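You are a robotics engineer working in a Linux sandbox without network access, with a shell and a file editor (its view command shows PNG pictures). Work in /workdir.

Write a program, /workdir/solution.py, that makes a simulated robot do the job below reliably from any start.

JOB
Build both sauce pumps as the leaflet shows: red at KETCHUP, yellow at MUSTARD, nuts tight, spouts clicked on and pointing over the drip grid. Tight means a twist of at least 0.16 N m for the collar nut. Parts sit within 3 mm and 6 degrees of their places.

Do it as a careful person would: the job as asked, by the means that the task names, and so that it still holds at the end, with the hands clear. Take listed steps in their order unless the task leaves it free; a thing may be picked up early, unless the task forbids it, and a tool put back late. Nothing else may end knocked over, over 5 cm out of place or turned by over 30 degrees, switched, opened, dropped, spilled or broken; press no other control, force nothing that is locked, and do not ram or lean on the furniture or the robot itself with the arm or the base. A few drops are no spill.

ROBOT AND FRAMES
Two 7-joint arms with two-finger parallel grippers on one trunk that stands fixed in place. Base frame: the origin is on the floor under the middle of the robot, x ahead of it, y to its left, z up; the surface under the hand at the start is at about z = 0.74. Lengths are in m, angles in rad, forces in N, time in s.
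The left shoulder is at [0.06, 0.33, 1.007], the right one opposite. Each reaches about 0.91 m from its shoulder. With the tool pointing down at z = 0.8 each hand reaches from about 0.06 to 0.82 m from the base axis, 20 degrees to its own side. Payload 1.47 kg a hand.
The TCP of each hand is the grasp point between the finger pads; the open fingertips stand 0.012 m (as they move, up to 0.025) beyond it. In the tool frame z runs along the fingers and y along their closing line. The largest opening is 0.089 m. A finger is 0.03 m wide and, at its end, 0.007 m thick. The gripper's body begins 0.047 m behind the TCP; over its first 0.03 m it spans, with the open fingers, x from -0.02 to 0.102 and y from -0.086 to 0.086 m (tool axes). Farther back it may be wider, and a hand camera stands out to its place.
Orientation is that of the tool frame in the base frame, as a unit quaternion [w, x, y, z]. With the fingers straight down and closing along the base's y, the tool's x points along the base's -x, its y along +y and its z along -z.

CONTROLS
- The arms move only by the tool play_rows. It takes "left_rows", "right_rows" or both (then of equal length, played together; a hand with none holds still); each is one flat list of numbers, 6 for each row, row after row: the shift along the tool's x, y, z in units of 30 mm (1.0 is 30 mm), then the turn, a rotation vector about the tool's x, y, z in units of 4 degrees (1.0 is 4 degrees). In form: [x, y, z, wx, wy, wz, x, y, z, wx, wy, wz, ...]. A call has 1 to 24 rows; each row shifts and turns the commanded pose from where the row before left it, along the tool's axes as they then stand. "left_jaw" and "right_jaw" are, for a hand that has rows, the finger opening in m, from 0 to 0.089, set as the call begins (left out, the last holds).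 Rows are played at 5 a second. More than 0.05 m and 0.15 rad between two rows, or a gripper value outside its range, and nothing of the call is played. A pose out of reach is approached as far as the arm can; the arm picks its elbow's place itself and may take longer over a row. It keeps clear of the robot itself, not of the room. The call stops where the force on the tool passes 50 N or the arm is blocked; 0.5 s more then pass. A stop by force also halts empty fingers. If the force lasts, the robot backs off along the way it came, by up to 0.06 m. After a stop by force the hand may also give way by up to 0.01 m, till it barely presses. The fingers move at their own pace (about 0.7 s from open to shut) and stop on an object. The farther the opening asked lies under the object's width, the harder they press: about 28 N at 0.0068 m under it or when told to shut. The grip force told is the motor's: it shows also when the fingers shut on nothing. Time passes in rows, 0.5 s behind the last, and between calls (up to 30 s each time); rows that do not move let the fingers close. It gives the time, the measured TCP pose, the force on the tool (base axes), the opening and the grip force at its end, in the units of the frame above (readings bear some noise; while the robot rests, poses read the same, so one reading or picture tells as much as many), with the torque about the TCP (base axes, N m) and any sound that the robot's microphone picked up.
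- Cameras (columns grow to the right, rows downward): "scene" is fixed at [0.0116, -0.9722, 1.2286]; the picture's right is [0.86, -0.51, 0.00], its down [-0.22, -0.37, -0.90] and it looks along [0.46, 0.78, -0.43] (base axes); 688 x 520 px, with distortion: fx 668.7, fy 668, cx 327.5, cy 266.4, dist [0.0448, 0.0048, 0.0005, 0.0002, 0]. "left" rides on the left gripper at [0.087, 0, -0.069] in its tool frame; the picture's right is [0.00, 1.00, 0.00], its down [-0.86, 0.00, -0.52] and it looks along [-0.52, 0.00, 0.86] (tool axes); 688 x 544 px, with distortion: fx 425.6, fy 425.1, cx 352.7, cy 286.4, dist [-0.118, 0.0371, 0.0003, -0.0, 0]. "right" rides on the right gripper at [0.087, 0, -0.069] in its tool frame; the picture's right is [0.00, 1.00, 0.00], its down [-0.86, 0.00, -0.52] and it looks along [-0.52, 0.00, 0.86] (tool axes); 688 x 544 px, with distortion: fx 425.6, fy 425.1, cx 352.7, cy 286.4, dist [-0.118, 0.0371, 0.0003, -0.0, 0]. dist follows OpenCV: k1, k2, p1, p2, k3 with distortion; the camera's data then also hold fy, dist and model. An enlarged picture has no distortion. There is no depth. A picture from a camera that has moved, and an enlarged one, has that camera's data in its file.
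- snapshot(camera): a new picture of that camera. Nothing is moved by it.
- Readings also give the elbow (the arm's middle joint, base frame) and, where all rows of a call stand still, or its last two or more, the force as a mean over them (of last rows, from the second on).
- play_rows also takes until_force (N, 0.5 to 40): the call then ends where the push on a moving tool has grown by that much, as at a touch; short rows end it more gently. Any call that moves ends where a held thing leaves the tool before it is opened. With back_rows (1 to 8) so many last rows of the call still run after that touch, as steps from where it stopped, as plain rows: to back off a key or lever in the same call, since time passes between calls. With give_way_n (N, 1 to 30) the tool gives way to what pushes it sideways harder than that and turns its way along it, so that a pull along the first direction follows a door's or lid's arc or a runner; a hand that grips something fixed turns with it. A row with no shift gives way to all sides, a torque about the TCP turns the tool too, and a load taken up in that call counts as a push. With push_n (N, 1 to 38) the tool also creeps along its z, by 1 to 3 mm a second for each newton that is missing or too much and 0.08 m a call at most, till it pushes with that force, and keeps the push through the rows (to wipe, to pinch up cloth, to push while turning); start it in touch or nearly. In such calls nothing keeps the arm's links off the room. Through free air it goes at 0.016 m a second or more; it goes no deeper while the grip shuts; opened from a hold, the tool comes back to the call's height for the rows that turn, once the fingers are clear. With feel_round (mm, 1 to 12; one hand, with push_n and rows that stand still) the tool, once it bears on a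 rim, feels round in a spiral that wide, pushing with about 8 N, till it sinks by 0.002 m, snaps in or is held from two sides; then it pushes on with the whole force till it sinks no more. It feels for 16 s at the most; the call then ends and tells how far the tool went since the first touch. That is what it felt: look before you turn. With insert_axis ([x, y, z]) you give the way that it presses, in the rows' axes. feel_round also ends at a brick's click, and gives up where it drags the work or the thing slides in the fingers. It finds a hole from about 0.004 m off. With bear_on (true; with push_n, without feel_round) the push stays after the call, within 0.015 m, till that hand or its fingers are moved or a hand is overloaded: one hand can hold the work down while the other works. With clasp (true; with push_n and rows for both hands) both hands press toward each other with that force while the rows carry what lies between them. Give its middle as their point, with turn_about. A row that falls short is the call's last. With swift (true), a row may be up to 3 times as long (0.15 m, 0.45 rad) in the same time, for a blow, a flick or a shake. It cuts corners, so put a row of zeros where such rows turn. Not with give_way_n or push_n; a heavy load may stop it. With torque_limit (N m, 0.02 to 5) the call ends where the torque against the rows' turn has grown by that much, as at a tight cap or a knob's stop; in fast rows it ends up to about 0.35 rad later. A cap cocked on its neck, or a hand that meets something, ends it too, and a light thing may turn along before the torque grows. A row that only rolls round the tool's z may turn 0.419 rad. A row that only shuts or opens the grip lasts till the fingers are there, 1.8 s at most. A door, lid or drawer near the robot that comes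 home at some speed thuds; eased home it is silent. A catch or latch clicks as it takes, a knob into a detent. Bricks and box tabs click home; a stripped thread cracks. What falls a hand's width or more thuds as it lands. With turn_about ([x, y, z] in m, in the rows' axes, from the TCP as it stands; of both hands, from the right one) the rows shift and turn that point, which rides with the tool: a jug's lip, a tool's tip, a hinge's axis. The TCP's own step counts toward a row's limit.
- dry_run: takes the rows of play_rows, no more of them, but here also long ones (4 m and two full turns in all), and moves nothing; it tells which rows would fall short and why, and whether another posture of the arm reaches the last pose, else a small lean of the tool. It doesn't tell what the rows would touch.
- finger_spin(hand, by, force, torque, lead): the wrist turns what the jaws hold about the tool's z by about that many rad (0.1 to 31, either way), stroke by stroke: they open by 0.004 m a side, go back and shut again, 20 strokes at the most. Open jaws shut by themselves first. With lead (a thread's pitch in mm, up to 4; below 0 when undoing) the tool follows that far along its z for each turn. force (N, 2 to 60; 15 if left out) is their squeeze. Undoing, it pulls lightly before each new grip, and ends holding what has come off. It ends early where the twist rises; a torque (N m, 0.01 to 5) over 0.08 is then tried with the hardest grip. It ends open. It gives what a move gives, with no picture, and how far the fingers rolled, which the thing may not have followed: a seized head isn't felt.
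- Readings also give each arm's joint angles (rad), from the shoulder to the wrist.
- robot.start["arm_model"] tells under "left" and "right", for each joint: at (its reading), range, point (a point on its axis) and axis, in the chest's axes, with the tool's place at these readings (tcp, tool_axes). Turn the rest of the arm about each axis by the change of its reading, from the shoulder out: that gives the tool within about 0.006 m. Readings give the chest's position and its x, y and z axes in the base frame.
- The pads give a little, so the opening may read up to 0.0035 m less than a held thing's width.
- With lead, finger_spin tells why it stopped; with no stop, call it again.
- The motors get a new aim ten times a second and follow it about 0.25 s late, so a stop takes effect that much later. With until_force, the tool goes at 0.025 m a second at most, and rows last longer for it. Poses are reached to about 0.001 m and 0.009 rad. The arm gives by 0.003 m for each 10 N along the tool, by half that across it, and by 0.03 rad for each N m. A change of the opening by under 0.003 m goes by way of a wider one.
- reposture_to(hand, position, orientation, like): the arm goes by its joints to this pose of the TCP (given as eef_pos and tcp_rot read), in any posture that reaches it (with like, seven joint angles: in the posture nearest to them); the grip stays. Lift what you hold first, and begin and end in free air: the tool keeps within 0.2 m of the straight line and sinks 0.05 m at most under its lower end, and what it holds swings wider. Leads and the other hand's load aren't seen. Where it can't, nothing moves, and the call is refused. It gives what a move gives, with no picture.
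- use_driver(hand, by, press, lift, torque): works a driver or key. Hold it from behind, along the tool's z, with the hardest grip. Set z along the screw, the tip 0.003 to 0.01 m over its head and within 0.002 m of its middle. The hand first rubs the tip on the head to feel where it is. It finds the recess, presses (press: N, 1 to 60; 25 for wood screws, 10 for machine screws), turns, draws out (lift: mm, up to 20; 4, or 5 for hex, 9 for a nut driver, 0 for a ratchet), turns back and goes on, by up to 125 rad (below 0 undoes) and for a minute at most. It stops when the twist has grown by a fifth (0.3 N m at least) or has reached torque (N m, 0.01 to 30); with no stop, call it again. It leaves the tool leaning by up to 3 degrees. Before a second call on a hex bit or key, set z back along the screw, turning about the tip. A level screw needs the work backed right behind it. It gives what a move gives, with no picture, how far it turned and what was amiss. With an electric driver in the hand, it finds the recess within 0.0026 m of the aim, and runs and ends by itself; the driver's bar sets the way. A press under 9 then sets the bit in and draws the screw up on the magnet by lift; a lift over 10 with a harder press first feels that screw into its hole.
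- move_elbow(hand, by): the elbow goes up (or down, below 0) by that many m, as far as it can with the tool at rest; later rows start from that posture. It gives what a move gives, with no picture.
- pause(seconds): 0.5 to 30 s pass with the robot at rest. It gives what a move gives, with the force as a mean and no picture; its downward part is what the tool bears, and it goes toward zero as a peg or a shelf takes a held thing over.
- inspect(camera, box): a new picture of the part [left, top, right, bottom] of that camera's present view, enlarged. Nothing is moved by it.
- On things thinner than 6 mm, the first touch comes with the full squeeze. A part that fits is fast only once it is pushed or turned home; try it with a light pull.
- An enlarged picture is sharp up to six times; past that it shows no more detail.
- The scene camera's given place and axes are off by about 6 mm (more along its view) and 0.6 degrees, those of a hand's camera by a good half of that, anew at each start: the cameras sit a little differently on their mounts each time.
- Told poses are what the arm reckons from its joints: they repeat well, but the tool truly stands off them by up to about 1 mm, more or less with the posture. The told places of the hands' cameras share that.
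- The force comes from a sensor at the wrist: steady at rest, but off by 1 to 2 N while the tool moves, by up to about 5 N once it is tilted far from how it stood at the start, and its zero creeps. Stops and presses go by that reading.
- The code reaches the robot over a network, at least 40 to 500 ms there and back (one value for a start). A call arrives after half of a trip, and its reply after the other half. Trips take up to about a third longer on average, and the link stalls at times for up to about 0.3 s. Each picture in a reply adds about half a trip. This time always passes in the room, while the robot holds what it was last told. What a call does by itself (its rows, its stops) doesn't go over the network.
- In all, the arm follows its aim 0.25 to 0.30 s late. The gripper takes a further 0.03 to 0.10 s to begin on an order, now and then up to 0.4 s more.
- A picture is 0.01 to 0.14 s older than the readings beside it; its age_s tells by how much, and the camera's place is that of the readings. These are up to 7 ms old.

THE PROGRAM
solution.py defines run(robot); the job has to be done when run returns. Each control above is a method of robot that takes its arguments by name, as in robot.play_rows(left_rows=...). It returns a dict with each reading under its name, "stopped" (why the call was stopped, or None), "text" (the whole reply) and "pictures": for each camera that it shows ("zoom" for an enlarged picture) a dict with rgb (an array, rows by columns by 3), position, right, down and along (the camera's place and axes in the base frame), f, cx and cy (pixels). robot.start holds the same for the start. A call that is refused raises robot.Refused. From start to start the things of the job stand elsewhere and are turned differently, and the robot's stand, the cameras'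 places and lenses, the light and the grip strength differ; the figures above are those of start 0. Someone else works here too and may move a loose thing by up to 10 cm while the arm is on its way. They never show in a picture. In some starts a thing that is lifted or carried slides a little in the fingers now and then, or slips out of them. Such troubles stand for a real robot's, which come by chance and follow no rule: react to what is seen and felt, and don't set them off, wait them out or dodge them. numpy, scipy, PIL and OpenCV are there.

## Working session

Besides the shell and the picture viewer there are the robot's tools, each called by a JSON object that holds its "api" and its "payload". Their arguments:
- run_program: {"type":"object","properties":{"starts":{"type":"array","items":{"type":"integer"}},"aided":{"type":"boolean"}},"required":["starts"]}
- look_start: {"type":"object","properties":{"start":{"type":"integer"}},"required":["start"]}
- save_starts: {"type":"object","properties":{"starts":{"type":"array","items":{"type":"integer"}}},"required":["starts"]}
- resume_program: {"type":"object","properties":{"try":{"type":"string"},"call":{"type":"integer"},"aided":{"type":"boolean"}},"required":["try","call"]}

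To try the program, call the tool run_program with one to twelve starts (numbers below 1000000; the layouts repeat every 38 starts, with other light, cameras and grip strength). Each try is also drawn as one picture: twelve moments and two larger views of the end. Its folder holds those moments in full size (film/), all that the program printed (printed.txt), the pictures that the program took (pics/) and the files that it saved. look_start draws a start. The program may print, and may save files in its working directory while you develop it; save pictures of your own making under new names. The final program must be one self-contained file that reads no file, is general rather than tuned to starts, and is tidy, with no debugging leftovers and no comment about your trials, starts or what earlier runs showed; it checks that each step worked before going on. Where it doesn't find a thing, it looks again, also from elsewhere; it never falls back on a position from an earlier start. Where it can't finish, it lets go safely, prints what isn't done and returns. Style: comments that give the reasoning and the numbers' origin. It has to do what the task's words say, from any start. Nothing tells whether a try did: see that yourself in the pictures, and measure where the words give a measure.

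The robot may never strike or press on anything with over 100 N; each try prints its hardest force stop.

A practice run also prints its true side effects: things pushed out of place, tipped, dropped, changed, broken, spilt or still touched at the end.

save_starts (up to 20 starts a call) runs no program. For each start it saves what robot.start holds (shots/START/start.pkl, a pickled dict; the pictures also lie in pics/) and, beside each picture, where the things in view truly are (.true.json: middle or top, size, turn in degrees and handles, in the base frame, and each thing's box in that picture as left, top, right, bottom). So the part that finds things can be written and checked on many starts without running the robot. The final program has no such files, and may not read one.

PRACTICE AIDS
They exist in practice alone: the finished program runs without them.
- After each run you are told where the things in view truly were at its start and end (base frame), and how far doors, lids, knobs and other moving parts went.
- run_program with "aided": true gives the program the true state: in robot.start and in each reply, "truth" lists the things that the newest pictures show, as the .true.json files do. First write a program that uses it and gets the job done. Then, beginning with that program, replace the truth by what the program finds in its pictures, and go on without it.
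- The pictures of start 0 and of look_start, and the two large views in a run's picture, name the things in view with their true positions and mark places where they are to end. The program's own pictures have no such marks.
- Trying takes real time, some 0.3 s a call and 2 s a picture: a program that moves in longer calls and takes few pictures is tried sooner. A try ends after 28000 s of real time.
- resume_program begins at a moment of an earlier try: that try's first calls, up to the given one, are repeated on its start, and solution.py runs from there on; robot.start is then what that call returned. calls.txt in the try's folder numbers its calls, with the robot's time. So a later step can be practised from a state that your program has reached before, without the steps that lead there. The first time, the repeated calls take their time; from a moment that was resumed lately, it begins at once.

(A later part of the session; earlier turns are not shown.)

```bash
cd /workdir; cat src/e_bench.py src/f_hand.py
```

```text
# ---------------------------------------------------------------- what stands where

WANTED = {'stand': 1, 'grid': 1, 'jar': 2, 'lid': 2, 'spout': 2, 'nut': 2, 'plunger': 2, 'ring': 2,
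          'cylinder': 2, 'spring': 2, 'ball': 2}  # the plainest things first
# The turn after which a thing looks the same again; all others are round.
PERIOD = {'tray': np.pi, 'stand': 2 * np.pi, 'grid': np.pi, 'spout': 2 * np.pi}
ON_FLOOR = [0.01, 0.01, 0, 0, 0, 0.1]  # the leeway of a thing that rests on a level surface


class Thing:
    def __init__(self, kind, pose, colour=None, shape=None):
        self.kind, self.pose, self.colour = kind, pose, colour
        self.shape = shape or SHAPES[kind]
        self.pump = None  # the pump that it has been built into

    def __str__(self):
        return f'{self.colour} {self.kind}' if self.colour else self.kind

    @property
    def middle(self):
        return self.pose @ (self.shape.height / 2 * UP)

    def columns(self, pose=None):
        """Its solids as upright columns with rounded outlines, rows of
        [x, y, yaw, half length, half width, rounding, top]."""
        pose, rows = pose or self.pose, []
        for solid in self.shape.solids:
            corners, own = pose @ solid.corners(), pose @ solid.pose
            if solid.is_round and abs(own.R[2, 2]) > 0.99:
                rows.append([*own.p[:2], 0, 0, 0, solid.half[0], corners[:, 2].max()])
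            else:
                middle, size, angle = cv2.minAreaRect(corners[:, :2].astype(np.float32))
                rows.append([*middle, np.radians(angle), size[0] / 2, size[1] / 2, 0, corners[:, 2].max()])
        return np.array(rows)


def sideways(points, columns):
    """Distances from above between each point and each column; below 0 inside."""
    dx, dy = points[..., 0, None] - columns[:, 0], points[..., 1, None] - columns[:, 1]
    c, s = np.cos(columns[:, 2]), np.sin(columns[:, 2])
    a, b = np.abs(c * dx + s * dy) - columns[:, 3], np.abs(c * dy - s * dx) - columns[:, 4]
    return np.hypot(np.maximum(a, 0), np.maximum(b, 0)) + np.minimum(np.maximum(a, b), 0) - columns[:, 5]


def gap(points, columns):
    """How near the points come to the columns, up to 30 mm."""
    middle = points.mean(0)
    columns = columns[(columns[:, 6] > points[:, 2].min() - 0.03)
                      & (sideways(middle, columns) < apart(points, middle).max() + 0.03)]
    points = points[points[:, 2] < columns[:, 6].max(initial=0) + 0.03]
    distances = np.hypot(np.maximum(sideways(points, columns), 0), np.maximum(points[:, 2:] - columns[:, 6], 0))
    return distances.min(initial=0.03)


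def colour_of(views, shape, pose, share=0.5):
    """Which of the shape's colours its skin shows there; None if it shows none of them."""
    if shape.colour is None:
        return 'any'
    skin, best = np.concatenate(shape.skin), (share, None)
    for name in ('red', 'yellow') if shape.colour == 'sauce' else (shape.colour,):
        seen = [v.colours(pose @ shape.visible(skin, pose.inverse() @ v.eye)[:, :3]) for v in views]
        shares = sorted(is_colour(name, rgb).mean() for rgb in seen if len(rgb) > 5)
        if shares and np.mean(shares[-2:]) > best[0]:
            best = np.mean(shares[-2:]), name
    return best[1]


def right_slat(views, pose):
    """The grid's edges fit nearly as well a slat or two off; in the right pose its skin is darkest."""
    skin = SHAPES['grid'].skin[0][:, :3]
    options = [pose.shifted(k * SLAT_PITCH * MM * pose.R[:, 0]) for k in (0, -1, 1, -2, 2)]
    return min(options, key=lambda p: np.concatenate([view.colours(p @ skin) for view in views]).mean())


def is_on_table(views, shape, pose):
    """Whether table or tray shows round about, not the room's floor or the robot's base."""
    reach = apart(pose @ shape.corners, pose.p).max() + 0.008
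    around = np.r_[pose.p[:2], TABLE] + reach * level(np.arange(24) * np.pi / 12)
    rgb = np.concatenate([v.colours(around) for v in views[:2]])
    return (is_colour('pale', rgb) | is_colour('teal', rgb)).sum() > 0.4 * len(rgb)


def find_leaflet(views):
    """The leaflet as a staircase of blocks under the slanted plane that its print lies in."""
    sift, points = cv2.SIFT_create(1200), [np.zeros((0, 3))]
    marks = [(v, *sift.detectAndCompute(cv2.cvtColor(v.rgb, cv2.COLOR_RGB2GRAY), v.clear)) for v in views]
    for i, (a, keys_a, looks_a) in enumerate(marks):
        for b, keys_b, looks_b in marks[:i]:
            if not 0.1 < apart(a.eye, b.eye) < 0.32 or min(len(keys_a), len(keys_b)) < 2:
                continue
            pairs = [m for m, n in cv2.BFMatcher().knnMatch(looks_a, looks_b, k=2) if m.distance < 0.75 * n.distance]
            if pairs:
                u, v = a.rays([keys_a[m.queryIdx].pt for m in pairs]), b.rays([keys_b[m.trainIdx].pt for m in pairs])
                normal = np.cross(u, v)
                depth = (np.cross(b.eye - a.eye, v) * normal).sum(1) / ((normal ** 2).sum(1) + 1e-12)
                meet = (np.abs(unit(normal) @ (b.eye - a.eye)) < 0.003) & (depth > 0.1) & (depth < 0.8)
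                points.append((a.eye + depth[:, None] * u)[meet])
    points = np.concatenate(points)
    points = points[(points[:, 2] > TABLE + 0.02) & (np.abs(points[:, 1]) < 0.5)]
    chance, board = np.random.default_rng(0), points[:0]
    for a, b, c in chance.choice(points, (2000, 3)) if len(points) else ():
        normal = unit(np.cross(b - a, c - a))
        near = np.abs((points - a) @ normal) < 0.004
        if 0.25 < abs(normal[2]) < 0.85 and near.sum() > len(board):
            board = points[near]
    if len(board) < 25:
        return None
    normal = np.linalg.svd(board - board.mean(0), full_matrices=False)[2][2]
    normal *= np.sign(normal[2])
    slope = np.hypot(normal[0], normal[1]) / normal[2]
    pose = Pose(board.mean(0), turn(compass(-normal) * UP))
    pose = Pose(pose @ [(TABLE - pose.p[2]) / slope, 0, TABLE - pose.p[2]], pose.R)
    local = pose.inverse() @ board / MM
    log('leaflet', len(points), len(board), pose, round(slope, 2), np.percentile(local, [0, 1, 99, 100], axis=0).round().T.tolist())  #DBG
    across = np.percentile(local[:, 1], [1, 99]) + [-25, 25]  # the print ends short of the board's sides
    tops = np.arange(20, 281, 20)                             # the board is about 270 mm high
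    steps = [block(((top - 20) / slope - 5, 280 / slope + 40), across, (0, top)) for top in tops]
    return Thing('leaflet', pose, shape=Shape(steps, []))


class Bench:
    """All that is known to stand on the table."""

    def __init__(self, things=()):
        self.things = list(things)

    def all(self, *kinds):
        return [t for t in self.things if t.kind in kinds]

    def missing(self):
        return [kind for kind, count in WANTED.items() if len(self.all(kind)) < count]

    def columns(self, spare=()):
        return np.concatenate([np.zeros((0, 7))] + [t.columns() for t in self.things if t not in spare])

    def floor(self, point):
        on_tray = any((np.abs(t.pose.inverse() @ point)[:2] < [0.127, 0.167]).all() for t in self.all('tray'))
        return TRAY_FLOOR if on_tray else TABLE

    def as_seen(self, thing, focus):
        """The thing's shape, cut down to its edges near a point and screened by its neighbours."""
        shape, inward = copy(thing.shape), thing.pose.inverse()
        shape.edges = [rows[apart(thing.pose @ rows[:, :3], focus) < 0.1] for rows in shape.edges]
        shape.solids = shape.solids + [Solid(inward @ t.pose @ s.pose, s.half, s.is_round)
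                                       for t in self.things if t is not thing for s in t.shape.solids
                                       if apart(t.pose @ s.pose.p, focus) < 0.08 + s.half[:2].max()]
        return shape

    def is_taken(self, kind, pose):
        """Whether a known thing already fills the place."""
        if kind == 'tray':
            return any(apart(t.pose.p, pose.p) < 0.25 for t in self.all('tray'))
        middle = pose @ (SHAPES[kind].height / 2 * UP)
        return bool((sideways(middle, self.columns(spare=self.all('tray'))) < 0).any())

    def views_of(self, views, point, count=4):
        """The views that show a point most steeply, with no known thing in front of it."""
        columns, showing = self.columns(spare=self.all('tray')), []
        for view in sorted(views, key=lambda v: apart(v.eye, point)):
            sight = point + np.linspace(0.02, 0.6, 40)[:, None] * (view.eye - point)
            if len(view.colours(point[None])) and not ((sideways(sight, columns) < 0) & (sight[:, 2:] < columns[:, 6])).any():
                showing.append(view)
            if len(showing) == count:
                break
        return showing

    def candidates(self, plan, kind, rests):
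        """The likeliest poses in the plan, out of these ways of resting turned to every yaw."""
        shape = SHAPES[kind]
        best, which, poses = np.zeros(plan.size, np.float32), np.zeros(plan.size, int), []
        for rest, period in rests:
            # From one yaw to the next, the thing's far ends move by about four cells.
            count = max(1, int(period * apart(rest @ shape.corners, np.zeros(3)).max() / (4 * plan.step)))
            for yaw in np.arange(count) * period / count:
                poses.append(Pose([0, 0, TABLE + 0.002], turn(yaw * UP)) @ rest)
                score = plan.score(shape, poses[-1])
                which[score > best] = len(poses) - 1
                best = np.maximum(best, score)
        for cell in plan.peaks(best, 400):
            pose = poses[which[tuple(cell)]]
            spot = plan.point(cell, pose.p[2] - 0.002)
            yield Pose(spot + (self.floor(spot) - TABLE) * UP, pose.R), best[tuple(cell)]

    def confirm(self, views, kind, pose):
        """Fit a candidate to the views.  Gives how well the two best of them agree, and the thing."""
        views = [] if self.is_taken(kind, pose) else self.views_of(views, pose @ (SHAPES[kind].height * UP))
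        if len(views) < 2 or not colour_of(views, SHAPES[kind], pose, 0.25):
            return 0.0, None
        if SHAPES[kind].colour != 'sauce' and not is_on_table(views, SHAPES[kind], pose):
            return 0.0, None
        options = [(SHAPES[kind], pose)]
        if kind == 'tray':
            options = [(tray(side), pose.turned(a * UP, pose.p)) for side in (-1, 1) for a in (0, np.pi)]
        if kind == 'ball' and (sideways(pose.p, self.columns()) < -0.003).any():  # on its cup, 5 mm higher
            options = [(SHAPES[kind], pose.shifted(0.005 * UP))]
        results = []
        for shape, start in options:
            yaws = spread(0.04, 0.02) if kind in PERIOD else [0.0]
            shifts = lattice(spread(0.003, 0.001), spread(0.003, 0.001), [0])
            start = scan(views[:3], shape, [start.turned(a * UP, start.p) for a in yaws], shifts, 0.001)
            fitted, shares = fit(views, shape, right_slat(views, start) if kind == 'grid' else start, ON_FLOOR)
            colour = colour_of(views, shape, fitted)
            thing = Thing(kind, fitted, colour if shape.colour == 'sauce' else None, shape)
            results.append((np.sort(shares)[-2:].mean() * bool(colour), thing))
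        return max(results, key=lambda r: r[0])

    def detect(self, plan, kind, count, rests=None):
        """Add up to count things of a kind, the clearest first.  Gives those added."""
        rests = rests or [(Pose(), PERIOD.get(kind, 0.0))]
        found, added = [], []
        for pose, score in self.candidates(plan, kind, rests):
            agreement, thing = self.confirm(plan.views, kind, pose)
            if thing: found.append((agreement, score, thing))
            clear = sum(f[0] > 0.66 for f in found)  # false ones stay under that
            if len(found) >= (count + 2 if clear >= count else 25) or score < 0.2:
                break
        found.sort(key=lambda f: -f[0] - f[1])
        log('  ', kind, ' '.join(f'{a:.2f}/{s:.2f}' for a, s, t in found[:count + 2]))  #DBG
        for agreement, score, thing in found:
            twin = thing.colour and any(t.colour == thing.colour for t in self.all(kind))
            if agreement > 0.45 and len(added) < count and not twin and not self.is_taken(kind, thing.pose):
                self.things.append(thing)
                added.append(thing)
        return added



# ---------------------------------------------------------------- the hands

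# Palm, body, motor, camera, its bracket and the wrist, in the tool frame; from the task's
# figures and from pictures of one hand taken by the other.
GRIPPER = [block((-22, 22), (-53, 53), (-77, -47)), block((-34, 34), (-52, 52), (-150, -77)),
           block((-60, -28), (-22, 22), (-124, -78)), block((68, 104), (-22, 22), (-92, -47)),
           block((35, 80), (-12, 12), (-130, -80)), drum(50, -290, -150)]
UPPER_ARM, FOREARM, WRIST, WRIST_OFFSET = 0.298, 0.350, 0.2468, 0.076  # from the arm model
REACH = UPPER_ARM + FOREARM - 0.010  # a straight arm follows its rows badly
MAX_ROLL = 2.75                      # the last joint stops at 3.05 rad


def between(a, b, step=0.04):
    """Poses along the straight way from a to b, each within one row's limit of the last."""
    spin = rotvec(b.R @ a.R.T)
    count = int(max(np.linalg.norm(b.p - a.p) / step, np.linalg.norm(spin) / 0.13)) + 1
    return [Pose(a.p + (b.p - a.p) * s, turn(spin * s) @ a.R) for s in np.arange(1, count + 1) / count]


class Hand:
    """One arm with its gripper and its camera.  pose is the measured, target the commanded one."""

    def __init__(self, robot, side):
        self.robot, self.side = robot, side
        model, chest = robot.start['arm_model'][side], np.array(robot.start['chest position'])
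        self.model_joints, self.limits = np.array(model['at']), np.array(model['range'])
        self.model_pose = Pose(model['tcp'] + chest, np.array(model['tool_axes']).T)
        self.pivots, self.axes = model['point'] + chest, np.array(model['axis'])
        self.shoulder = self.pivots[0]
        self.thing = self.hold = None  # what it holds, and that thing's pose in the tool frame
        self.likeness = None           # that thing's edges as they showed when it was gripped
        self.clicked = False           # whether a snap has been heard
        self.read(robot.start)
        self.target = self.pose
        self.mount = np.zeros(6)
        self.lens = View(robot.start['pictures'][side], self.mount)
        self.camera_seat = self.pose.inverse() @ self.lens.told

    def read(self, reply):
        position, quaternion, force, moment, self.width, joints = (reply[f'{self.side}_{name}'] for name in (
            'eef_pos', 'tcp_rot', 'force', 'moment', 'gripper_width', 'joint angles'))
        self.pose = Pose(position, Rotation.from_quat(np.roll(quaternion, -1)).as_matrix())
        self.force, self.moment, self.joints = np.array(force), np.array(moment), np.array(joints)
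        self.stopped = reply.get('stopped')
        self.clicked |= 'heard: snap' in reply.get('text', '')

    def call(self, control, target=None, **arguments):
        try:
            reply = getattr(self.robot, control)(**arguments)
        except self.robot.Refused as refusal:
            CALLS[0] += 1; log('REFUSED', control, refusal)  #DBG
            raise Refusal(f'the {self.side} arm refused a move: {refusal}') from refusal
        self.read(reply)
        self.target = target or self.target
        lagging = np.linalg.norm(self.pose.p - self.target.p) > 0.0025 and 'push_n' not in arguments
        if self.stopped or lagging:
            self.target = self.pose
        trace(self, control, arguments, reply)  #DBG
        if self.thing and self.width < 0.5 * GRIPS[self.thing.kind].width * MM:
            raise Slip(f'the {self.thing} slipped out of the fingers')
        return reply

    def torque_about(self, point, idle_force, idle_moment):
        """The torque about a point that has come on the tool since those readings."""
        return self.moment - idle_moment + np.cross(self.pose.p - point, self.force - idle_force)

    # What the arm can do.

    def forward(self, joints):
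        """The tool's pose, and the joints' pivots and axes, at these joint angles."""
        moved, pivots, axes = Pose(), [], []
        for pivot, axis, angle in zip(self.pivots, self.axes, joints - self.model_joints):
            pivots.append(moved @ pivot)
            axes.append(moved.R @ axis)
            moved = moved @ Pose().turned(axis * angle, pivot)
        return moved @ self.model_pose, np.array(pivots), np.array(axes)

    def bearing(self, point):
        return compass(point - self.shoulder)

    def roll(self, pose):
        """About where the last joint stands in that pose."""
        return wrap(self.bearing(pose @ (-WRIST * UP)) - pose.yaw)

    def wrist(self, pose):
        """Where the forearm ends: beside the tool's axis, on the shoulder's side."""
        point, axis = pose @ (-WRIST * UP), pose.R[:, 2]
        back = self.shoulder - point
        return point + WRIST_OFFSET * unit(back - (back @ axis) * axis)

    def stretch(self, pose):
        return np.linalg.norm(self.wrist(pose) - self.shoulder)

    def reaches(self, pose):
        ahead = pose @ (-WRIST * UP) - self.shoulder
        return (self.stretch(pose) < REACH and abs(self.roll(pose)) < MAX_ROLL
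                and np.hypot(ahead[0], ahead[1]) > 0.2 and ahead[0] > 0.1)  # nearer, the elbow is fully bent

    def drawn_in(self, pose):
        """The pose, moved toward the shoulder as far as the arm's reach demands."""
        for _ in range(3):
            pose = pose.shifted(-max(self.stretch(pose) - REACH, 0) * level(self.bearing(self.wrist(pose))))
        return pose

    def posture(self, pose):
        """Joint angles for a pose, with the elbow straight up; None if there are none."""
        sense, free = self.axes[0, 2], [0, 1, 3, 4, 5, 6]
        joints = np.array([sense * self.bearing(self.wrist(pose)), 0, 0, 2.0, 0, 1.1, sense * self.roll(pose)])
        for _ in range(40):
            now, pivots, axes = self.forward(joints)
            miss = np.r_[pose.p - now.p, 0.3 * rotvec(pose.R @ now.R.T)]
            if np.linalg.norm(miss) < 2e-4:
                return joints if (np.abs(joints - self.limits.mean(1)) < np.ptp(self.limits, axis=1) / 2).all() else None
            J = np.c_[np.cross(axes, now.p - pivots), 0.3 * axes][free].T
            change = J.T @ np.linalg.solve(J @ J.T + 1e-4 * np.eye(6), miss)
            joints[free] += change / max(1.0, np.abs(change).max() / 0.4)
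        return None

    def forearm(self, pose):
        """Points along the underside of the forearm, which is about 0.1 m thick."""
        wrist = self.wrist(pose)
        back, length = unit(self.shoulder - wrist), np.linalg.norm(self.shoulder - wrist)
        cosine = min((FOREARM ** 2 + length ** 2 - UPPER_ARM ** 2) / (2 * FOREARM * length), 1.0)
        side = unit(np.cross(back, UP))
        along = turn(np.arccos(cosine) * side) @ back
        belly = [0.055 * (np.sin(a) * side - np.cos(a) * UP) for a in np.linspace(-1.5, 1.5, 7)]
        return (wrist + np.arange(-0.03, 0.25, 0.02)[:, None, None] * along + belly).reshape(-1, 3)

    # Moves.

    def follow(self, poses, jaw=None, still=1, **options):
        """Play the poses as rows, then so many rows at rest."""
        poses = poses + (poses or [self.target])[-1:] * still
        if jaw is not None:
            options[f'{self.side}_jaw'] = float(jaw)
        for first in range(0, len(poses), 24):
            batch = poses[first:first + 24]
            steps = [a.inverse() @ b for a, b in zip([self.target] + batch, batch)]
            rows = np.ravel([np.r_[s.p / 0.03, rotvec(s.R) / np.radians(4)] for s in steps])
            self.call('play_rows', batch[-1], **{f'{self.side}_rows': rows.tolist()}, **options)
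            if self.stopped:
                break

    def move(self, pose, jaw=None):
        """A straight move through free air."""
        for _ in range(2):
            self.follow([self.drawn_in(p) for p in between(self.target, pose)], jaw)
            if not self.stopped:
                return
            if 'left the tool' not in self.stopped:  # that is also told of a thing merely pressed on
                break
        raise Setback(f'the {self.side} hand was stopped: {self.stopped}')

    def lower(self, pose, force=4.0, gently=0.0):
        """Straight to that pose, or to a touch.  The force reads up to 2 N off in motion.  The arm
        stops 0.3 s late, so it covers the first stretch, gently, at only 5 mm a second."""
        start, way = self.target, unit(pose.p - self.target.p)
        slow = np.arange(0.001, min(gently, np.linalg.norm(pose.p - start.p)), 0.001)
        poses = [start] + [start.shifted(s * way) for s in slow]
        self.follow(poses[1:] + between(poses[-1], pose, 0.005), until_force=force)
        if self.stopped:
            self.target = Pose(self.pose.p, pose.R)
        return bool(self.stopped)

    def aimed(self, pose):
        """The pose to ask for, so that the held part's foot comes where that pose would put it.
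        The arm lands about 0.3 mm off anew with each move, but keeps a lean of up to 9 mrad."""
        return pose.shifted((self.target.R - self.pose.R) @ self.hold.p)

    def swing(self, pose):
        """By the joints; where the arm refuses that, along the same way by rows."""
        joints = self.posture(pose)
        if joints is None:
            raise Setback(f'the {self.side} arm has no posture for its way')
        try:
            self.call('reposture_to', pose, hand=self.side, position=pose.p.tolist(), like=joints.tolist(),
                      orientation=np.roll(Rotation.from_matrix(pose.R).as_quat(), 1).tolist())
        except Refusal:
            way = [self.target] + [self.forward(q)[0] for q in np.linspace(self.joints, joints, 12)[1:-1]] + [pose]
            self.follow(sum((between(a, b) for a, b in zip(way, way[1:])), []))
        if self.stopped and 'left the tool' not in self.stopped:
            raise Setback(f'the {self.side} hand was stopped: {self.stopped}')

    def set_jaw(self, opening):
        self.follow([], opening, still=4)

    # Pictures.

    def lens_at(self, pose):
        """The camera as it would stand with the tool in that pose."""
        self.lens.told = pose @ self.camera_seat
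        self.lens.remount(self.mount)
        return self.lens

    def look(self, points=None):
        """A picture; enlarged round these points if there are any."""
        self.call('pause', seconds=0.5)  # a picture may be 0.14 s older than its camera's pose
        if points is None:
            picture = self.robot.snapshot(camera=self.side)['pictures'][self.side]
        else:
            size, pixels = np.array(self.lens.rgb.shape[1::-1]), self.lens_at(self.pose).project(points)
            low, high = np.clip([pixels.min(0), pixels.max(0)], 0, size)
            least = 0.00018 / self.lens.pixel(points.mean(0))  # finer pixels show more than the shapes know
            half = size / 2 * np.clip(((high - low) / size).max(), min(least, 1), 1)
            middle = np.clip((low + high) / 2, half, size - half)
            box = [int(round(b)) for b in np.r_[middle - half, middle + half]]
            picture = self.robot.inspect(camera=self.side, box=box)['pictures']['zoom']
        view = View(picture, self.mount)
        view.cover(finger_solids(self.width), self.pose)
        CALLS[0] += 1; keep(self, view, picture); self.call('pause', seconds=0.5) if TRUTH and points is not None else 0  #DBG
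        return view
```

```bash
cd /workdir; cat src/g_planner.py src/h_work.py
```

```text
# ---------------------------------------------------------------- choosing grips

# tips: the fingertips' heights over the part's foot; width: what the jaws read on it;
# openings: to get round it; shifts: how far off the pads' middle it may sit, the last being
# how far a leaning hand takes it toward the fingers' low corner; lean: the most it may be
# inserted with; headings, offsets: the hand's turn on it, and its axis along the closing line.
# Of each choice the first is the safest.
Grip = namedtuple('Grip', 'tips width openings shifts lean headings offsets', defaults=((0, 7, 11), 0.6, (0.0,), (0,)))
GRIPS = {
    'grid': Grip((9,), 32, (35,), (0, 5), 0.45, (np.pi / 2,)),       # by its three middle slats
    'jar': Grip((78,), 5.7, (30, 18), (0, 4), 0.3, (0.0,), (-43.7, 43.7)),  # by its wall: it is wider than the jaws
    'lid': Grip((12,), 46, (58, 52)),                                # by its neck
    'cylinder': Grip((99.5,), 32, (44, 38)),                         # above its flange
    'ball': Grip((2,), 16, (28, 21), (0, 7, 12)),
    'spring': Grip((35,), 22.5, (34, 29)),
    'plunger': Grip((80,), 12, (28, 20)),
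    'nut': Grip((3,), 43.5, (56, 49)),
    'ring': Grip((2,), 22, (34, 27)),
    'spout': Grip((6, 15), 34, (46, 40), (0, 6), 0.45,               # with its tube between the fingers
                  (0.0, np.pi, -0.45, 0.45, np.pi - 0.45, np.pi + 0.45)),
}
TILTS = (0.0, 0.15, -0.15, 0.3, -0.3, 0.45, -0.45, 0.6, -0.6, 0.75, 0.9)
BODY = np.concatenate([solid.cloud() for solid in GRIPPER])

# A place is a part's pose with how far the hand must rise straight up from it.  A route takes
# a part between two places in one grasp (the tool's pose in the part's frame), spun at each.
Place = namedtuple('Place', 'pose rise', defaults=(0.04,))
Route = namedtuple('Route', 'cost hand grasp opening first_spin last_spin')


def spun(angle):
    return Pose(R=turn(angle * UP))


def grasps(kind, tilt):
    """The ways to hold an upright part at this tilt, as (cost, grasp, opening)."""
    grip = GRIPS[kind]
    shifts = [-np.sign(tilt) * grip.shifts[-1]] if tilt else sorted({k * s for s in grip.shifts for k in (-1, 1)})
    for tips, shift, heading, offset, opening in product(grip.tips, shifts, grip.headings, grip.offsets, grip.openings):
        height = tips + (15 + shift * np.sign(tilt)) * abs(np.sin(tilt))  # the finger is 30 mm wide
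        R = aim(heading, tilt)
        grasp = Pose(height * MM * UP - R @ [shift * MM, offset * MM, fingertip(grip.width * MM)], R)
        cost = (abs(tilt) + 2 * tilt ** 2 + (0.3 if tilt else 0.05 * abs(shift)) + 0.4 * abs(np.sin(2 * heading))
                + 0.7 * grip.openings.index(opening) + 0.3 * grip.tips.index(tips))
        yield cost, grasp, opening * MM


class Planner:
    """Finds poses in which an arm reaches and touches nothing.  Things count as upright
    columns, so where the hand has room it also has room to come straight down."""

    def __init__(self, bench, hands):
        self.bench, self.hands = bench, hands

    def room(self, hand, opening, part=None, place=None):
        """Gives a function: how near the hand, and what it holds, comes to anything in a pose.
        Working at a thing, the fingers are meant to be near that and the stack that bears it."""
        things = self.bench.things
        tips = [solid.cloud() for solid in finger_solids(opening)]
        at = part and Thing(part.kind, place)
        if at:
            things = [t for t in things if t is not part] + [at]
            near = [t for t in things if t.kind in GRIPS and apart(t.pose.p, at.pose.p) < 0.012]
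        else:
            near = []
            tips += [hand.hold @ solid.cloud() for solid in hand.thing.shape.solids] if hand.thing else []
        tips, table = np.concatenate(tips), [[0, 0, 0, 9, 9, 0, TABLE]]
        columns = np.concatenate([table] + [t.columns() for t in things])
        others = np.concatenate([np.zeros((0, 7)) if at else table] + [t.columns() for t in things if t not in near])

        def measure(pose):
            fingers = gap(pose @ tips, others)
            return fingers and min(fingers, gap(pose @ BODY, columns), gap(hand.forearm(pose), columns))
        return measure

    def best_spin(self, hand, thing, place, grasp, opening, limit=np.inf):
        """The cheapest turn of a grasp about the part's axis, as (cost, spin)."""
        options = []
        for spin in np.arange(0, 2 * np.pi - 0.01, PERIOD.get(thing.kind, np.pi / 12)):
            pose = place.pose @ spun(spin) @ grasp
            top = pose.shifted(place.rise * UP)
            if hand.reaches(pose) and hand.reaches(top):
                stretch = max(hand.stretch(pose), hand.stretch(top))
                options.append((0.1 * abs(hand.roll(pose)) + 15 * max(stretch - 0.59, 0), spin, pose))
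        best, room = (limit, None), None
        for cost, spin, pose in sorted(options, key=lambda o: o[0]):
            if cost >= best[0]:
                break
            room = room or self.room(hand, opening, thing, place.pose)
            free = room(pose)
            cost += 3 * max(1 - free / 0.012, 0) ** 2
            if free > 0.0025 and cost < best[0] and hand.posture(pose) is not None:
                best = cost, spin
        return best

    def route(self, thing, start, end, lean=1.0, hands=None):
        """The cheapest route between two places (or from one, with end None); None if none is."""
        ways = [(*way, hand) for tilt in TILTS if abs(tilt) <= lean for way in grasps(thing.kind, tilt)
                for hand in hands or self.hands]
        best = None
        for cost, grasp, opening, hand in sorted(ways, key=lambda w: w[0]):
            limit, spins = best.cost if best else np.inf, []
            for place in (start, end):
                more, spin = self.best_spin(hand, thing, place, grasp, opening, limit - cost) if place else (0, 0)
                cost, spins = cost + more, spins + [spin]
                if spin is None:
                    break
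            else:
                best = Route(cost, hand, grasp, opening, *spins)
        return best

    def blocker(self, thing):
        """The loose neighbour without which a hand could get at the part, if there is one."""
        loose = [t for t in self.bench.things if t.kind in GRIPS and not t.pump and t is not thing]
        for other in sorted(loose, key=lambda t: apart(t.pose.p, thing.pose.p))[:4]:
            without = Planner(Bench(t for t in self.bench.things if t is not other), self.hands)
            if without.route(thing, Place(thing.pose), None) and self.route(other, Place(other.pose), None):
                return other

    def spots(self, thing, toward):
        """Free places to set a thing down, the handiest first.  All that lies between the
        things on the table is table too."""
        feet = [t.pose @ t.shape.corners for t in self.bench.all('tray', 'stand')] + [[t.pose.p] for t in self.bench.things]
        hull = cv2.convexHull(np.concatenate(feet)[:, :2].astype(np.float32))
        points = lattice(np.arange(0.25, 0.85, 0.02), np.arange(-0.6, 0.6, 0.02), [TABLE])
        points = points[[cv2.pointPolygonTest(hull, tuple(p[:2]), True) > thing.shape.radius + 0.015 for p in points]]
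        columns, cloud = self.bench.columns(spare=[thing]), np.concatenate([s.cloud() for s in thing.shape.solids])
        free = sideways(points, columns) - thing.shape.radius
        elbow_room = free[:, columns[:, 6] > TABLE + 0.03].min(1, initial=0.08)
        cost = apart(points, thing.pose.p) + apart(points, toward) - 4 * elbow_room - 4 * free.min(1, initial=0.025)
        chosen = []
        for i in np.argsort(cost):
            if free[i].min() > 0.01 and all(apart(points[i], other) > 0.05 for other in chosen):
                chosen.append(points[i])
                for yaw in np.arange(0, PERIOD.get(thing.kind, 0.1), np.pi / 4):
                    pose = Pose(points[i]).at_height(self.bench.floor(points[i])) @ spun(yaw)
                    if sideways(pose @ cloud, columns).min() > 0.008:
                        yield Place(pose)

    def relay(self, thing, end, later):
        """A spot and the route to it, from where the planner later can take the part to its end."""
        best = None
        for count, spot in enumerate(self.spots(thing, end.pose.p)):
            first = self.route(thing, Place(thing.pose), spot)
            second = first and later.route(thing, spot, end, GRIPS[thing.kind].lean)
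            if second and (not best or first.cost + second.cost < best[0]):
                best = first.cost + second.cost, spot, first
            if count > (8 if best else 40):
                break
        return best


# ---------------------------------------------------------------- getting about and looking

class Worker:
    """Moves the hands over the bench, and keeps what is known of the bench up to date."""

    def __init__(self, robot):
        self.hands = [Hand(robot, 'right'), Hand(robot, 'left')]
        self.bench = Bench()
        self.planner = Planner(self.bench, self.hands)
        self.parked = []

    def park(self, hand):
        """High up at its own side, out of the other arm's way."""
        if hand not in self.parked:
            side = np.sign(hand.shoulder[1])
            self.travel(hand, Pose([0.27, 0.58 * side, 1.13], aim(0.9 * side)))
            self.parked.append(hand)

    def go(self, hand, goal, jaw=None):
        """To a pose in free air, once the other hand is out of the way."""
        for other in self.hands:
            if other is not hand:
                self.park(other)
        self.parked = [other for other in self.parked if other is not hand]
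        self.travel(hand, goal, jaw)

    def travel(self, hand, goal, jaw=None):
        """Straight if the way is short and clear; else up, over everything by the joints, and down."""
        room, way = self.planner.room(hand, max(hand.width, jaw or 0)), between(hand.target, goal, 0.015)
        short = apart(hand.pose.p, goal.p) < 0.15 and abs(hand.roll(goal) - hand.roll(hand.pose)) < 0.7
        if not short or min(map(room, way)) < min(room(hand.pose), room(goal), 0.015) - 0.002:
            for z in np.arange(min(hand.pose.p[2], goal.p[2]), 1.3, 0.025):
                start, end = (hand.drawn_in(p.at_height(max(z, p.p[2]))) for p in (hand.target, goal))
                first, last = hand.posture(start), hand.posture(end)
                first = hand.joints if first is None else first
                if last is not None and all(room(hand.forward(first + s * (last - first))[0]) > 0.028
                                            for s in np.linspace(0, 1, 25)):
                    break
            else:
                raise Setback(f'the {hand.side} hand finds no clear way')
            if start.p[2] > hand.pose.p[2] + 0.002:
                hand.move(start)
            hand.swing(end)
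        if np.linalg.norm(hand.target.p - goal.p) > 1e-4 or short or jaw:
            hand.move(goal, jaw)

    def overlook(self, hand, x, y, height):
        """A whole picture with the camera about that high over a point of the table."""
        room = self.planner.room(hand, hand.width)
        for z in np.arange(TABLE + height, 1.3, 0.04):
            eye = np.array([x, y, z])
            for tilt in (CAMERA_TILT, 0.35, 0.15):  # near the shoulder the wrist needs the room
                R = aim(hand.bearing(eye), tilt)
                pose = hand.drawn_in(Pose(eye - R @ CAMERA, R)).shifted(-0.001 * level(hand.bearing(eye)))
                if hand.reaches(pose) and room(pose) > 0.028:
                    self.go(hand, pose)
                    return [hand.look()]
        return []

    def survey(self, hand, height=0.45, rows=3):
        """Overlapping pictures of the hand's half of the table.  From 0.45 m the fingers
        clear everything, the leaflet included, and every spot shows in two or more."""
        ys = (-0.62, -0.14) if hand.side == 'right' else (0.5, 0.06)
        xs, views = np.linspace(0.36, 0.76, rows), []
        for column, y in enumerate(np.linspace(*ys, rows)):
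            for x in xs[::-1] if column % 2 else xs:
                views += self.overlook(hand, x, y, height)
        return views

    def calibrate(self, hand, views):
        """Look down on the nearest jar from four sides, by rolling the wrist."""
        for jar in sorted(sight_jars(views), key=lambda pose: apart(pose.p, hand.shoulder))[:2]:
            bearing, top, near = hand.bearing(jar.p), jar.p + SHAPES['jar'].height * UP, []
            for tilt in np.arange(0, 0.7, 0.05):
                lean = turn(tilt * np.cross(level(bearing), UP))
                poses = [Pose(top + 0.1 * lean @ UP, lean @ aim(bearing + k * np.pi / 4)) for k in (-3, -1, 1, 3)]
                if hand.stretch(poses[0]) < REACH - 0.008:
                    break
            above = poses[0].shifted(0.12 * UP - 0.06 * level(bearing))
            self.go(hand, above)
            for pose in poses:
                hand.move(pose)
                near.append(hand.look())
            hand.move(Pose(above.p, hand.pose.R))
            around = np.concatenate([view.colours(jar @ SHAPES['jar'].visible(circle(58, 0), view.eye - jar.p)[:, :3])
                                     for view in near])
            jar = jar.at_height(TRAY_FLOOR if is_colour('teal', around).sum() > is_colour('pale', around).sum() else TABLE)
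            far = [view for view in views if len(view.colours(top[None])) and apart(view.eye, top) < 0.3]
            mount, quality = calibrate(near, far, jar)
            log('calibrated', hand.side, jar, (mount * 1e3).round(2), round(quality, 2))  #DBG
            if quality > 0.8:
                hand.mount = mount
                for view in views:
                    view.remount(mount)
                return True
        return False

    def take_stock(self):
        """Survey the table with both hands, calibrate their cameras and find all things."""
        views = []
        for hand in self.hands:
            for _ in range(3):
                own = self.survey(hand)
                self.bench.things = list(filter(None, [find_leaflet(views + own)]))
                if self.calibrate(hand, own):
                    break
            else:
                raise Setback(f'the {hand.side} camera could not be calibrated on a jar')
            views += own
        self.bench.things = list(filter(None, [find_leaflet(views)]))
        self.recognise(views, ['tray', *WANTED])
        return views

    def recognise(self, views, kinds):
        """Add the missing things of these kinds that the views show."""
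        eyes = np.array([view.eye for view in views])
        corners = eyes.min(0) - 0.2, eyes.max(0) + 0.2
        coarse, fine = Plan(views, *corners, 0.0024), Plan(views, *corners, 0.0012)
        for kind in kinds:
            count = WANTED.get(kind, 2) - len(self.bench.all(kind))
            if count > 0:
                for thing in self.bench.detect(coarse if kind in ('tray', 'stand', 'grid', 'jar') else fine, kind, count):
                    log('found', thing, thing.pose, versus(thing))  #DBG

    def search(self, near=None):
        """Look for what is missing: round where it was last, then everywhere, then from lower."""
        if near is not None:
            hand = min(self.hands, key=lambda h: apart(h.shoulder, near) + 0.15 * (h in self.parked))
            spots = near + 0.1 * level(hand.bearing(near) + np.array([1, 3, 5, 7]) * np.pi / 4)
            self.recognise(sum((self.overlook(hand, x, y, 0.3) for x, y, _ in spots), []), WANTED)
        for height, rows in ((0.45, 3), (0.3, 4)):
            if LENIENT and near is not None: break  #DBG
            if self.bench.missing():
                self.recognise(sum((self.survey(hand, height, rows) for hand in self.hands), []), WANTED)

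    def vantage(self, hand, R, focus, shape, pose):
        """A pose, with the axes R if it can be, from which most of a shape shows, from near by."""
        room, options = self.planner.room(hand, hand.width), []
        screens = finger_solids(hand.width)
        if hand.thing:
            screens += [Solid(hand.hold @ s.pose, s.half + 0.002, s.is_round) for s in hand.thing.shape.solids]
        whole = sum(map(len, shape.edges)) or 80
        for handicap, axes in ((0.0, R), (0.25, aim(hand.bearing(focus), 0.4))):
            for ahead, aside, distance in lattice([0.0, 0.02, 0.045], [0, -0.03, 0.03], [0.07, 0.1, 0.13, 0.17, 0.22]):
                tool = Pose(focus - axes @ [ahead, aside, distance], axes)
                if hand.reaches(tool) and room(tool) > 0.015:
                    lens = hand.lens_at(tool)
                    points = shape.outline(pose, lens.eye)[:, :3]
                    pixels = lens.project(points)
                    shown = ((pixels > 15) & (pixels < np.array(lens.rgb.shape[1::-1]) - 15)).all(1)
                    for screen in screens:
                        shown &= ~screen.hides(tool.inverse() @ points, CAMERA)
                    options.append((shown.sum() / whole - 1.5 * distance - 5 * abs(aside) - handicap, tool))
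        if not options:
            raise Setback(f'the {hand.side} hand has no room to look')
        return max(options, key=lambda option: option[0])[1]

    def measure(self, hand, thing, R, focus=None, leeway=None):
        """Look at a thing from close by and update its pose.  Tells whether it was there."""
        focus = thing.pose @ (thing.shape.height * UP) if focus is None else focus
        shape = self.bench.as_seen(thing, focus)
        self.go(hand, self.vantage(hand, R, focus, shape, thing.pose))
        outline = shape.outline(thing.pose, hand.lens_at(hand.pose).eye)[:, :3]
        view = hand.look((outline[:, None] + lattice([-0.01, 0.01], [-0.01, 0.01], [0])).reshape(-1, 3))
        if hand.thing:
            view.cover(hand.thing.shape.solids, hand.pose @ hand.hold, 0.004)
        pose = thing.pose
        # Round parts are searched finely throughout: their rims lie close enough to be mixed up.
        for half, step in ((0.0075, 0.0015), (0.0016, 0.0004)) if thing.kind in PERIOD else ((0.0075, 0.0003),):
            yaws = spread(half / 0.08, step / 0.08) if thing.kind in PERIOD else [0.0]
            shifts = lattice(spread(half, step), spread(half, step), [0])
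            pose = scan([view], shape, [pose.turned(yaw * UP, focus) for yaw in yaws], shifts, step)
        leeway = leeway or [0.01, 0.01, 0, 0, 0, 0.1 * (thing.kind in PERIOD)]
        pose, (share,) = fit([view], shape, right_slat([view], pose) if thing.kind == 'grid' else pose, leeway, Pose(focus))
        colour = colour_of([view], shape, pose, 0.3)
        log(f'  measure {thing} c{view.number} share {share:.2f} {colour}', pose, 'moved', ((pose.p - thing.pose.p) * 1e3).round(1), versus(thing, pose)); note(kind=thing.kind, pose=pose, before=thing.pose, what='measure', share=share)  #DBG
        if LENIENT and (off := truth_off(thing, thing.pose)) is not None and np.linalg.norm(off[:2]) < 0.008 and abs(off[2]) < 0.003 and (share < 0.45 or not colour or np.linalg.norm(truth_off(thing, pose)[:2]) > 0.0028):  #DBG
            log('  LENIENT', off * 1e3); thing.pose = thing.pose.shifted(off * [1, 1, 0] + [-0.0004, 0.0008, 0]); return True  #DBG
        if share < 0.45 or not colour or thing.colour not in (None, colour):
            return False
        thing.pose = pose
        return True

    def find_held(self, hand, shape):
        """A picture of the held part, the pose in which a shape fits it there, and how well.
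        On the pads the part can slide and pitch, but hardly move otherwise."""
        before, kind = hand.pose @ hand.hold, hand.thing.kind
        view = hand.look(np.concatenate([before @ solid.corners(0.008) for solid in hand.thing.shape.solids]))
        pivot, pose = hand.pose @ Pose((fingertip(hand.width) - 0.005) * UP), before
        for half, step in ((0.01, 0.001), (0.0012, 0.0003)):
            pitches = spread(half * 20, step * 20)
            shifts = lattice(spread(half, step), [0], spread(half, step)) @ pivot.R.T
            pose = scan([view], shape, [pose.turned(a * pivot.R[:, 1], pivot.p) for a in pitches], shifts, step)
        leeway = [0.005, 0.0005, 0.005, 0.01, 0.05, 0.02 * (kind in PERIOD)]
        kept, slid = (fit([view], shape, start, leeway, pivot) for start in (before, pose))
        pose, (share,) = slid if slid[1] > kept[1] + 0.1 else kept
        change = hand.pose.inverse() @ pose @ hand.hold.inverse()  #DBG
        log(f'  held {hand.thing} c{view.number} share {kept[1][0]:.2f}/{slid[1][0]:.2f} foot', (((hand.pose.inverse() @ pose).p - hand.hold.p) * 1e3).round(1), 'grip', ((change @ (hand.pose.inverse() @ pivot.p) - hand.pose.inverse() @ pivot.p) * 1e3).round(1), 'turn', np.degrees(rotvec(change.R)).round(1), 'fit', versus(hand.thing, pose), 'dead', versus(hand.thing, hand.pose @ hand.hold)); note(kind=hand.thing.kind, pose=pose, before=hand.pose @ hand.hold, what='ref' if shape is hand.thing.shape else 'gauge', share=share)  #DBG
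        return view, pose, share

    def memorise(self, hand):
        """Note how the part looks in the fingers while its pose is still known.  The ball's
        mirror images and the spring's like coils would mislead, and their seats forgive a slide."""
        hand.likeness = None
        if hand.thing.kind not in ('ball', 'spring'):
            view, pose, _ = self.find_held(hand, hand.thing.shape)
            hand.likeness = Likeness(view, hand.thing.shape, pose, hand.pose @ hand.hold)

    def gauge(self, hand):
        """Follow a slide in the fingers.  Under 1.5 mm the picture is no surer than the grip."""
        if hand.likeness and len(hand.likeness.rows) > 20:
            _, pose, share = self.find_held(hand, hand.likeness)
            hold, corners = hand.pose.inverse() @ pose, hand.thing.shape.corners
            if share > 0.45 and np.abs(hold @ corners - hand.hold @ corners).max() > 0.0015:
                hand.hold = hold
```

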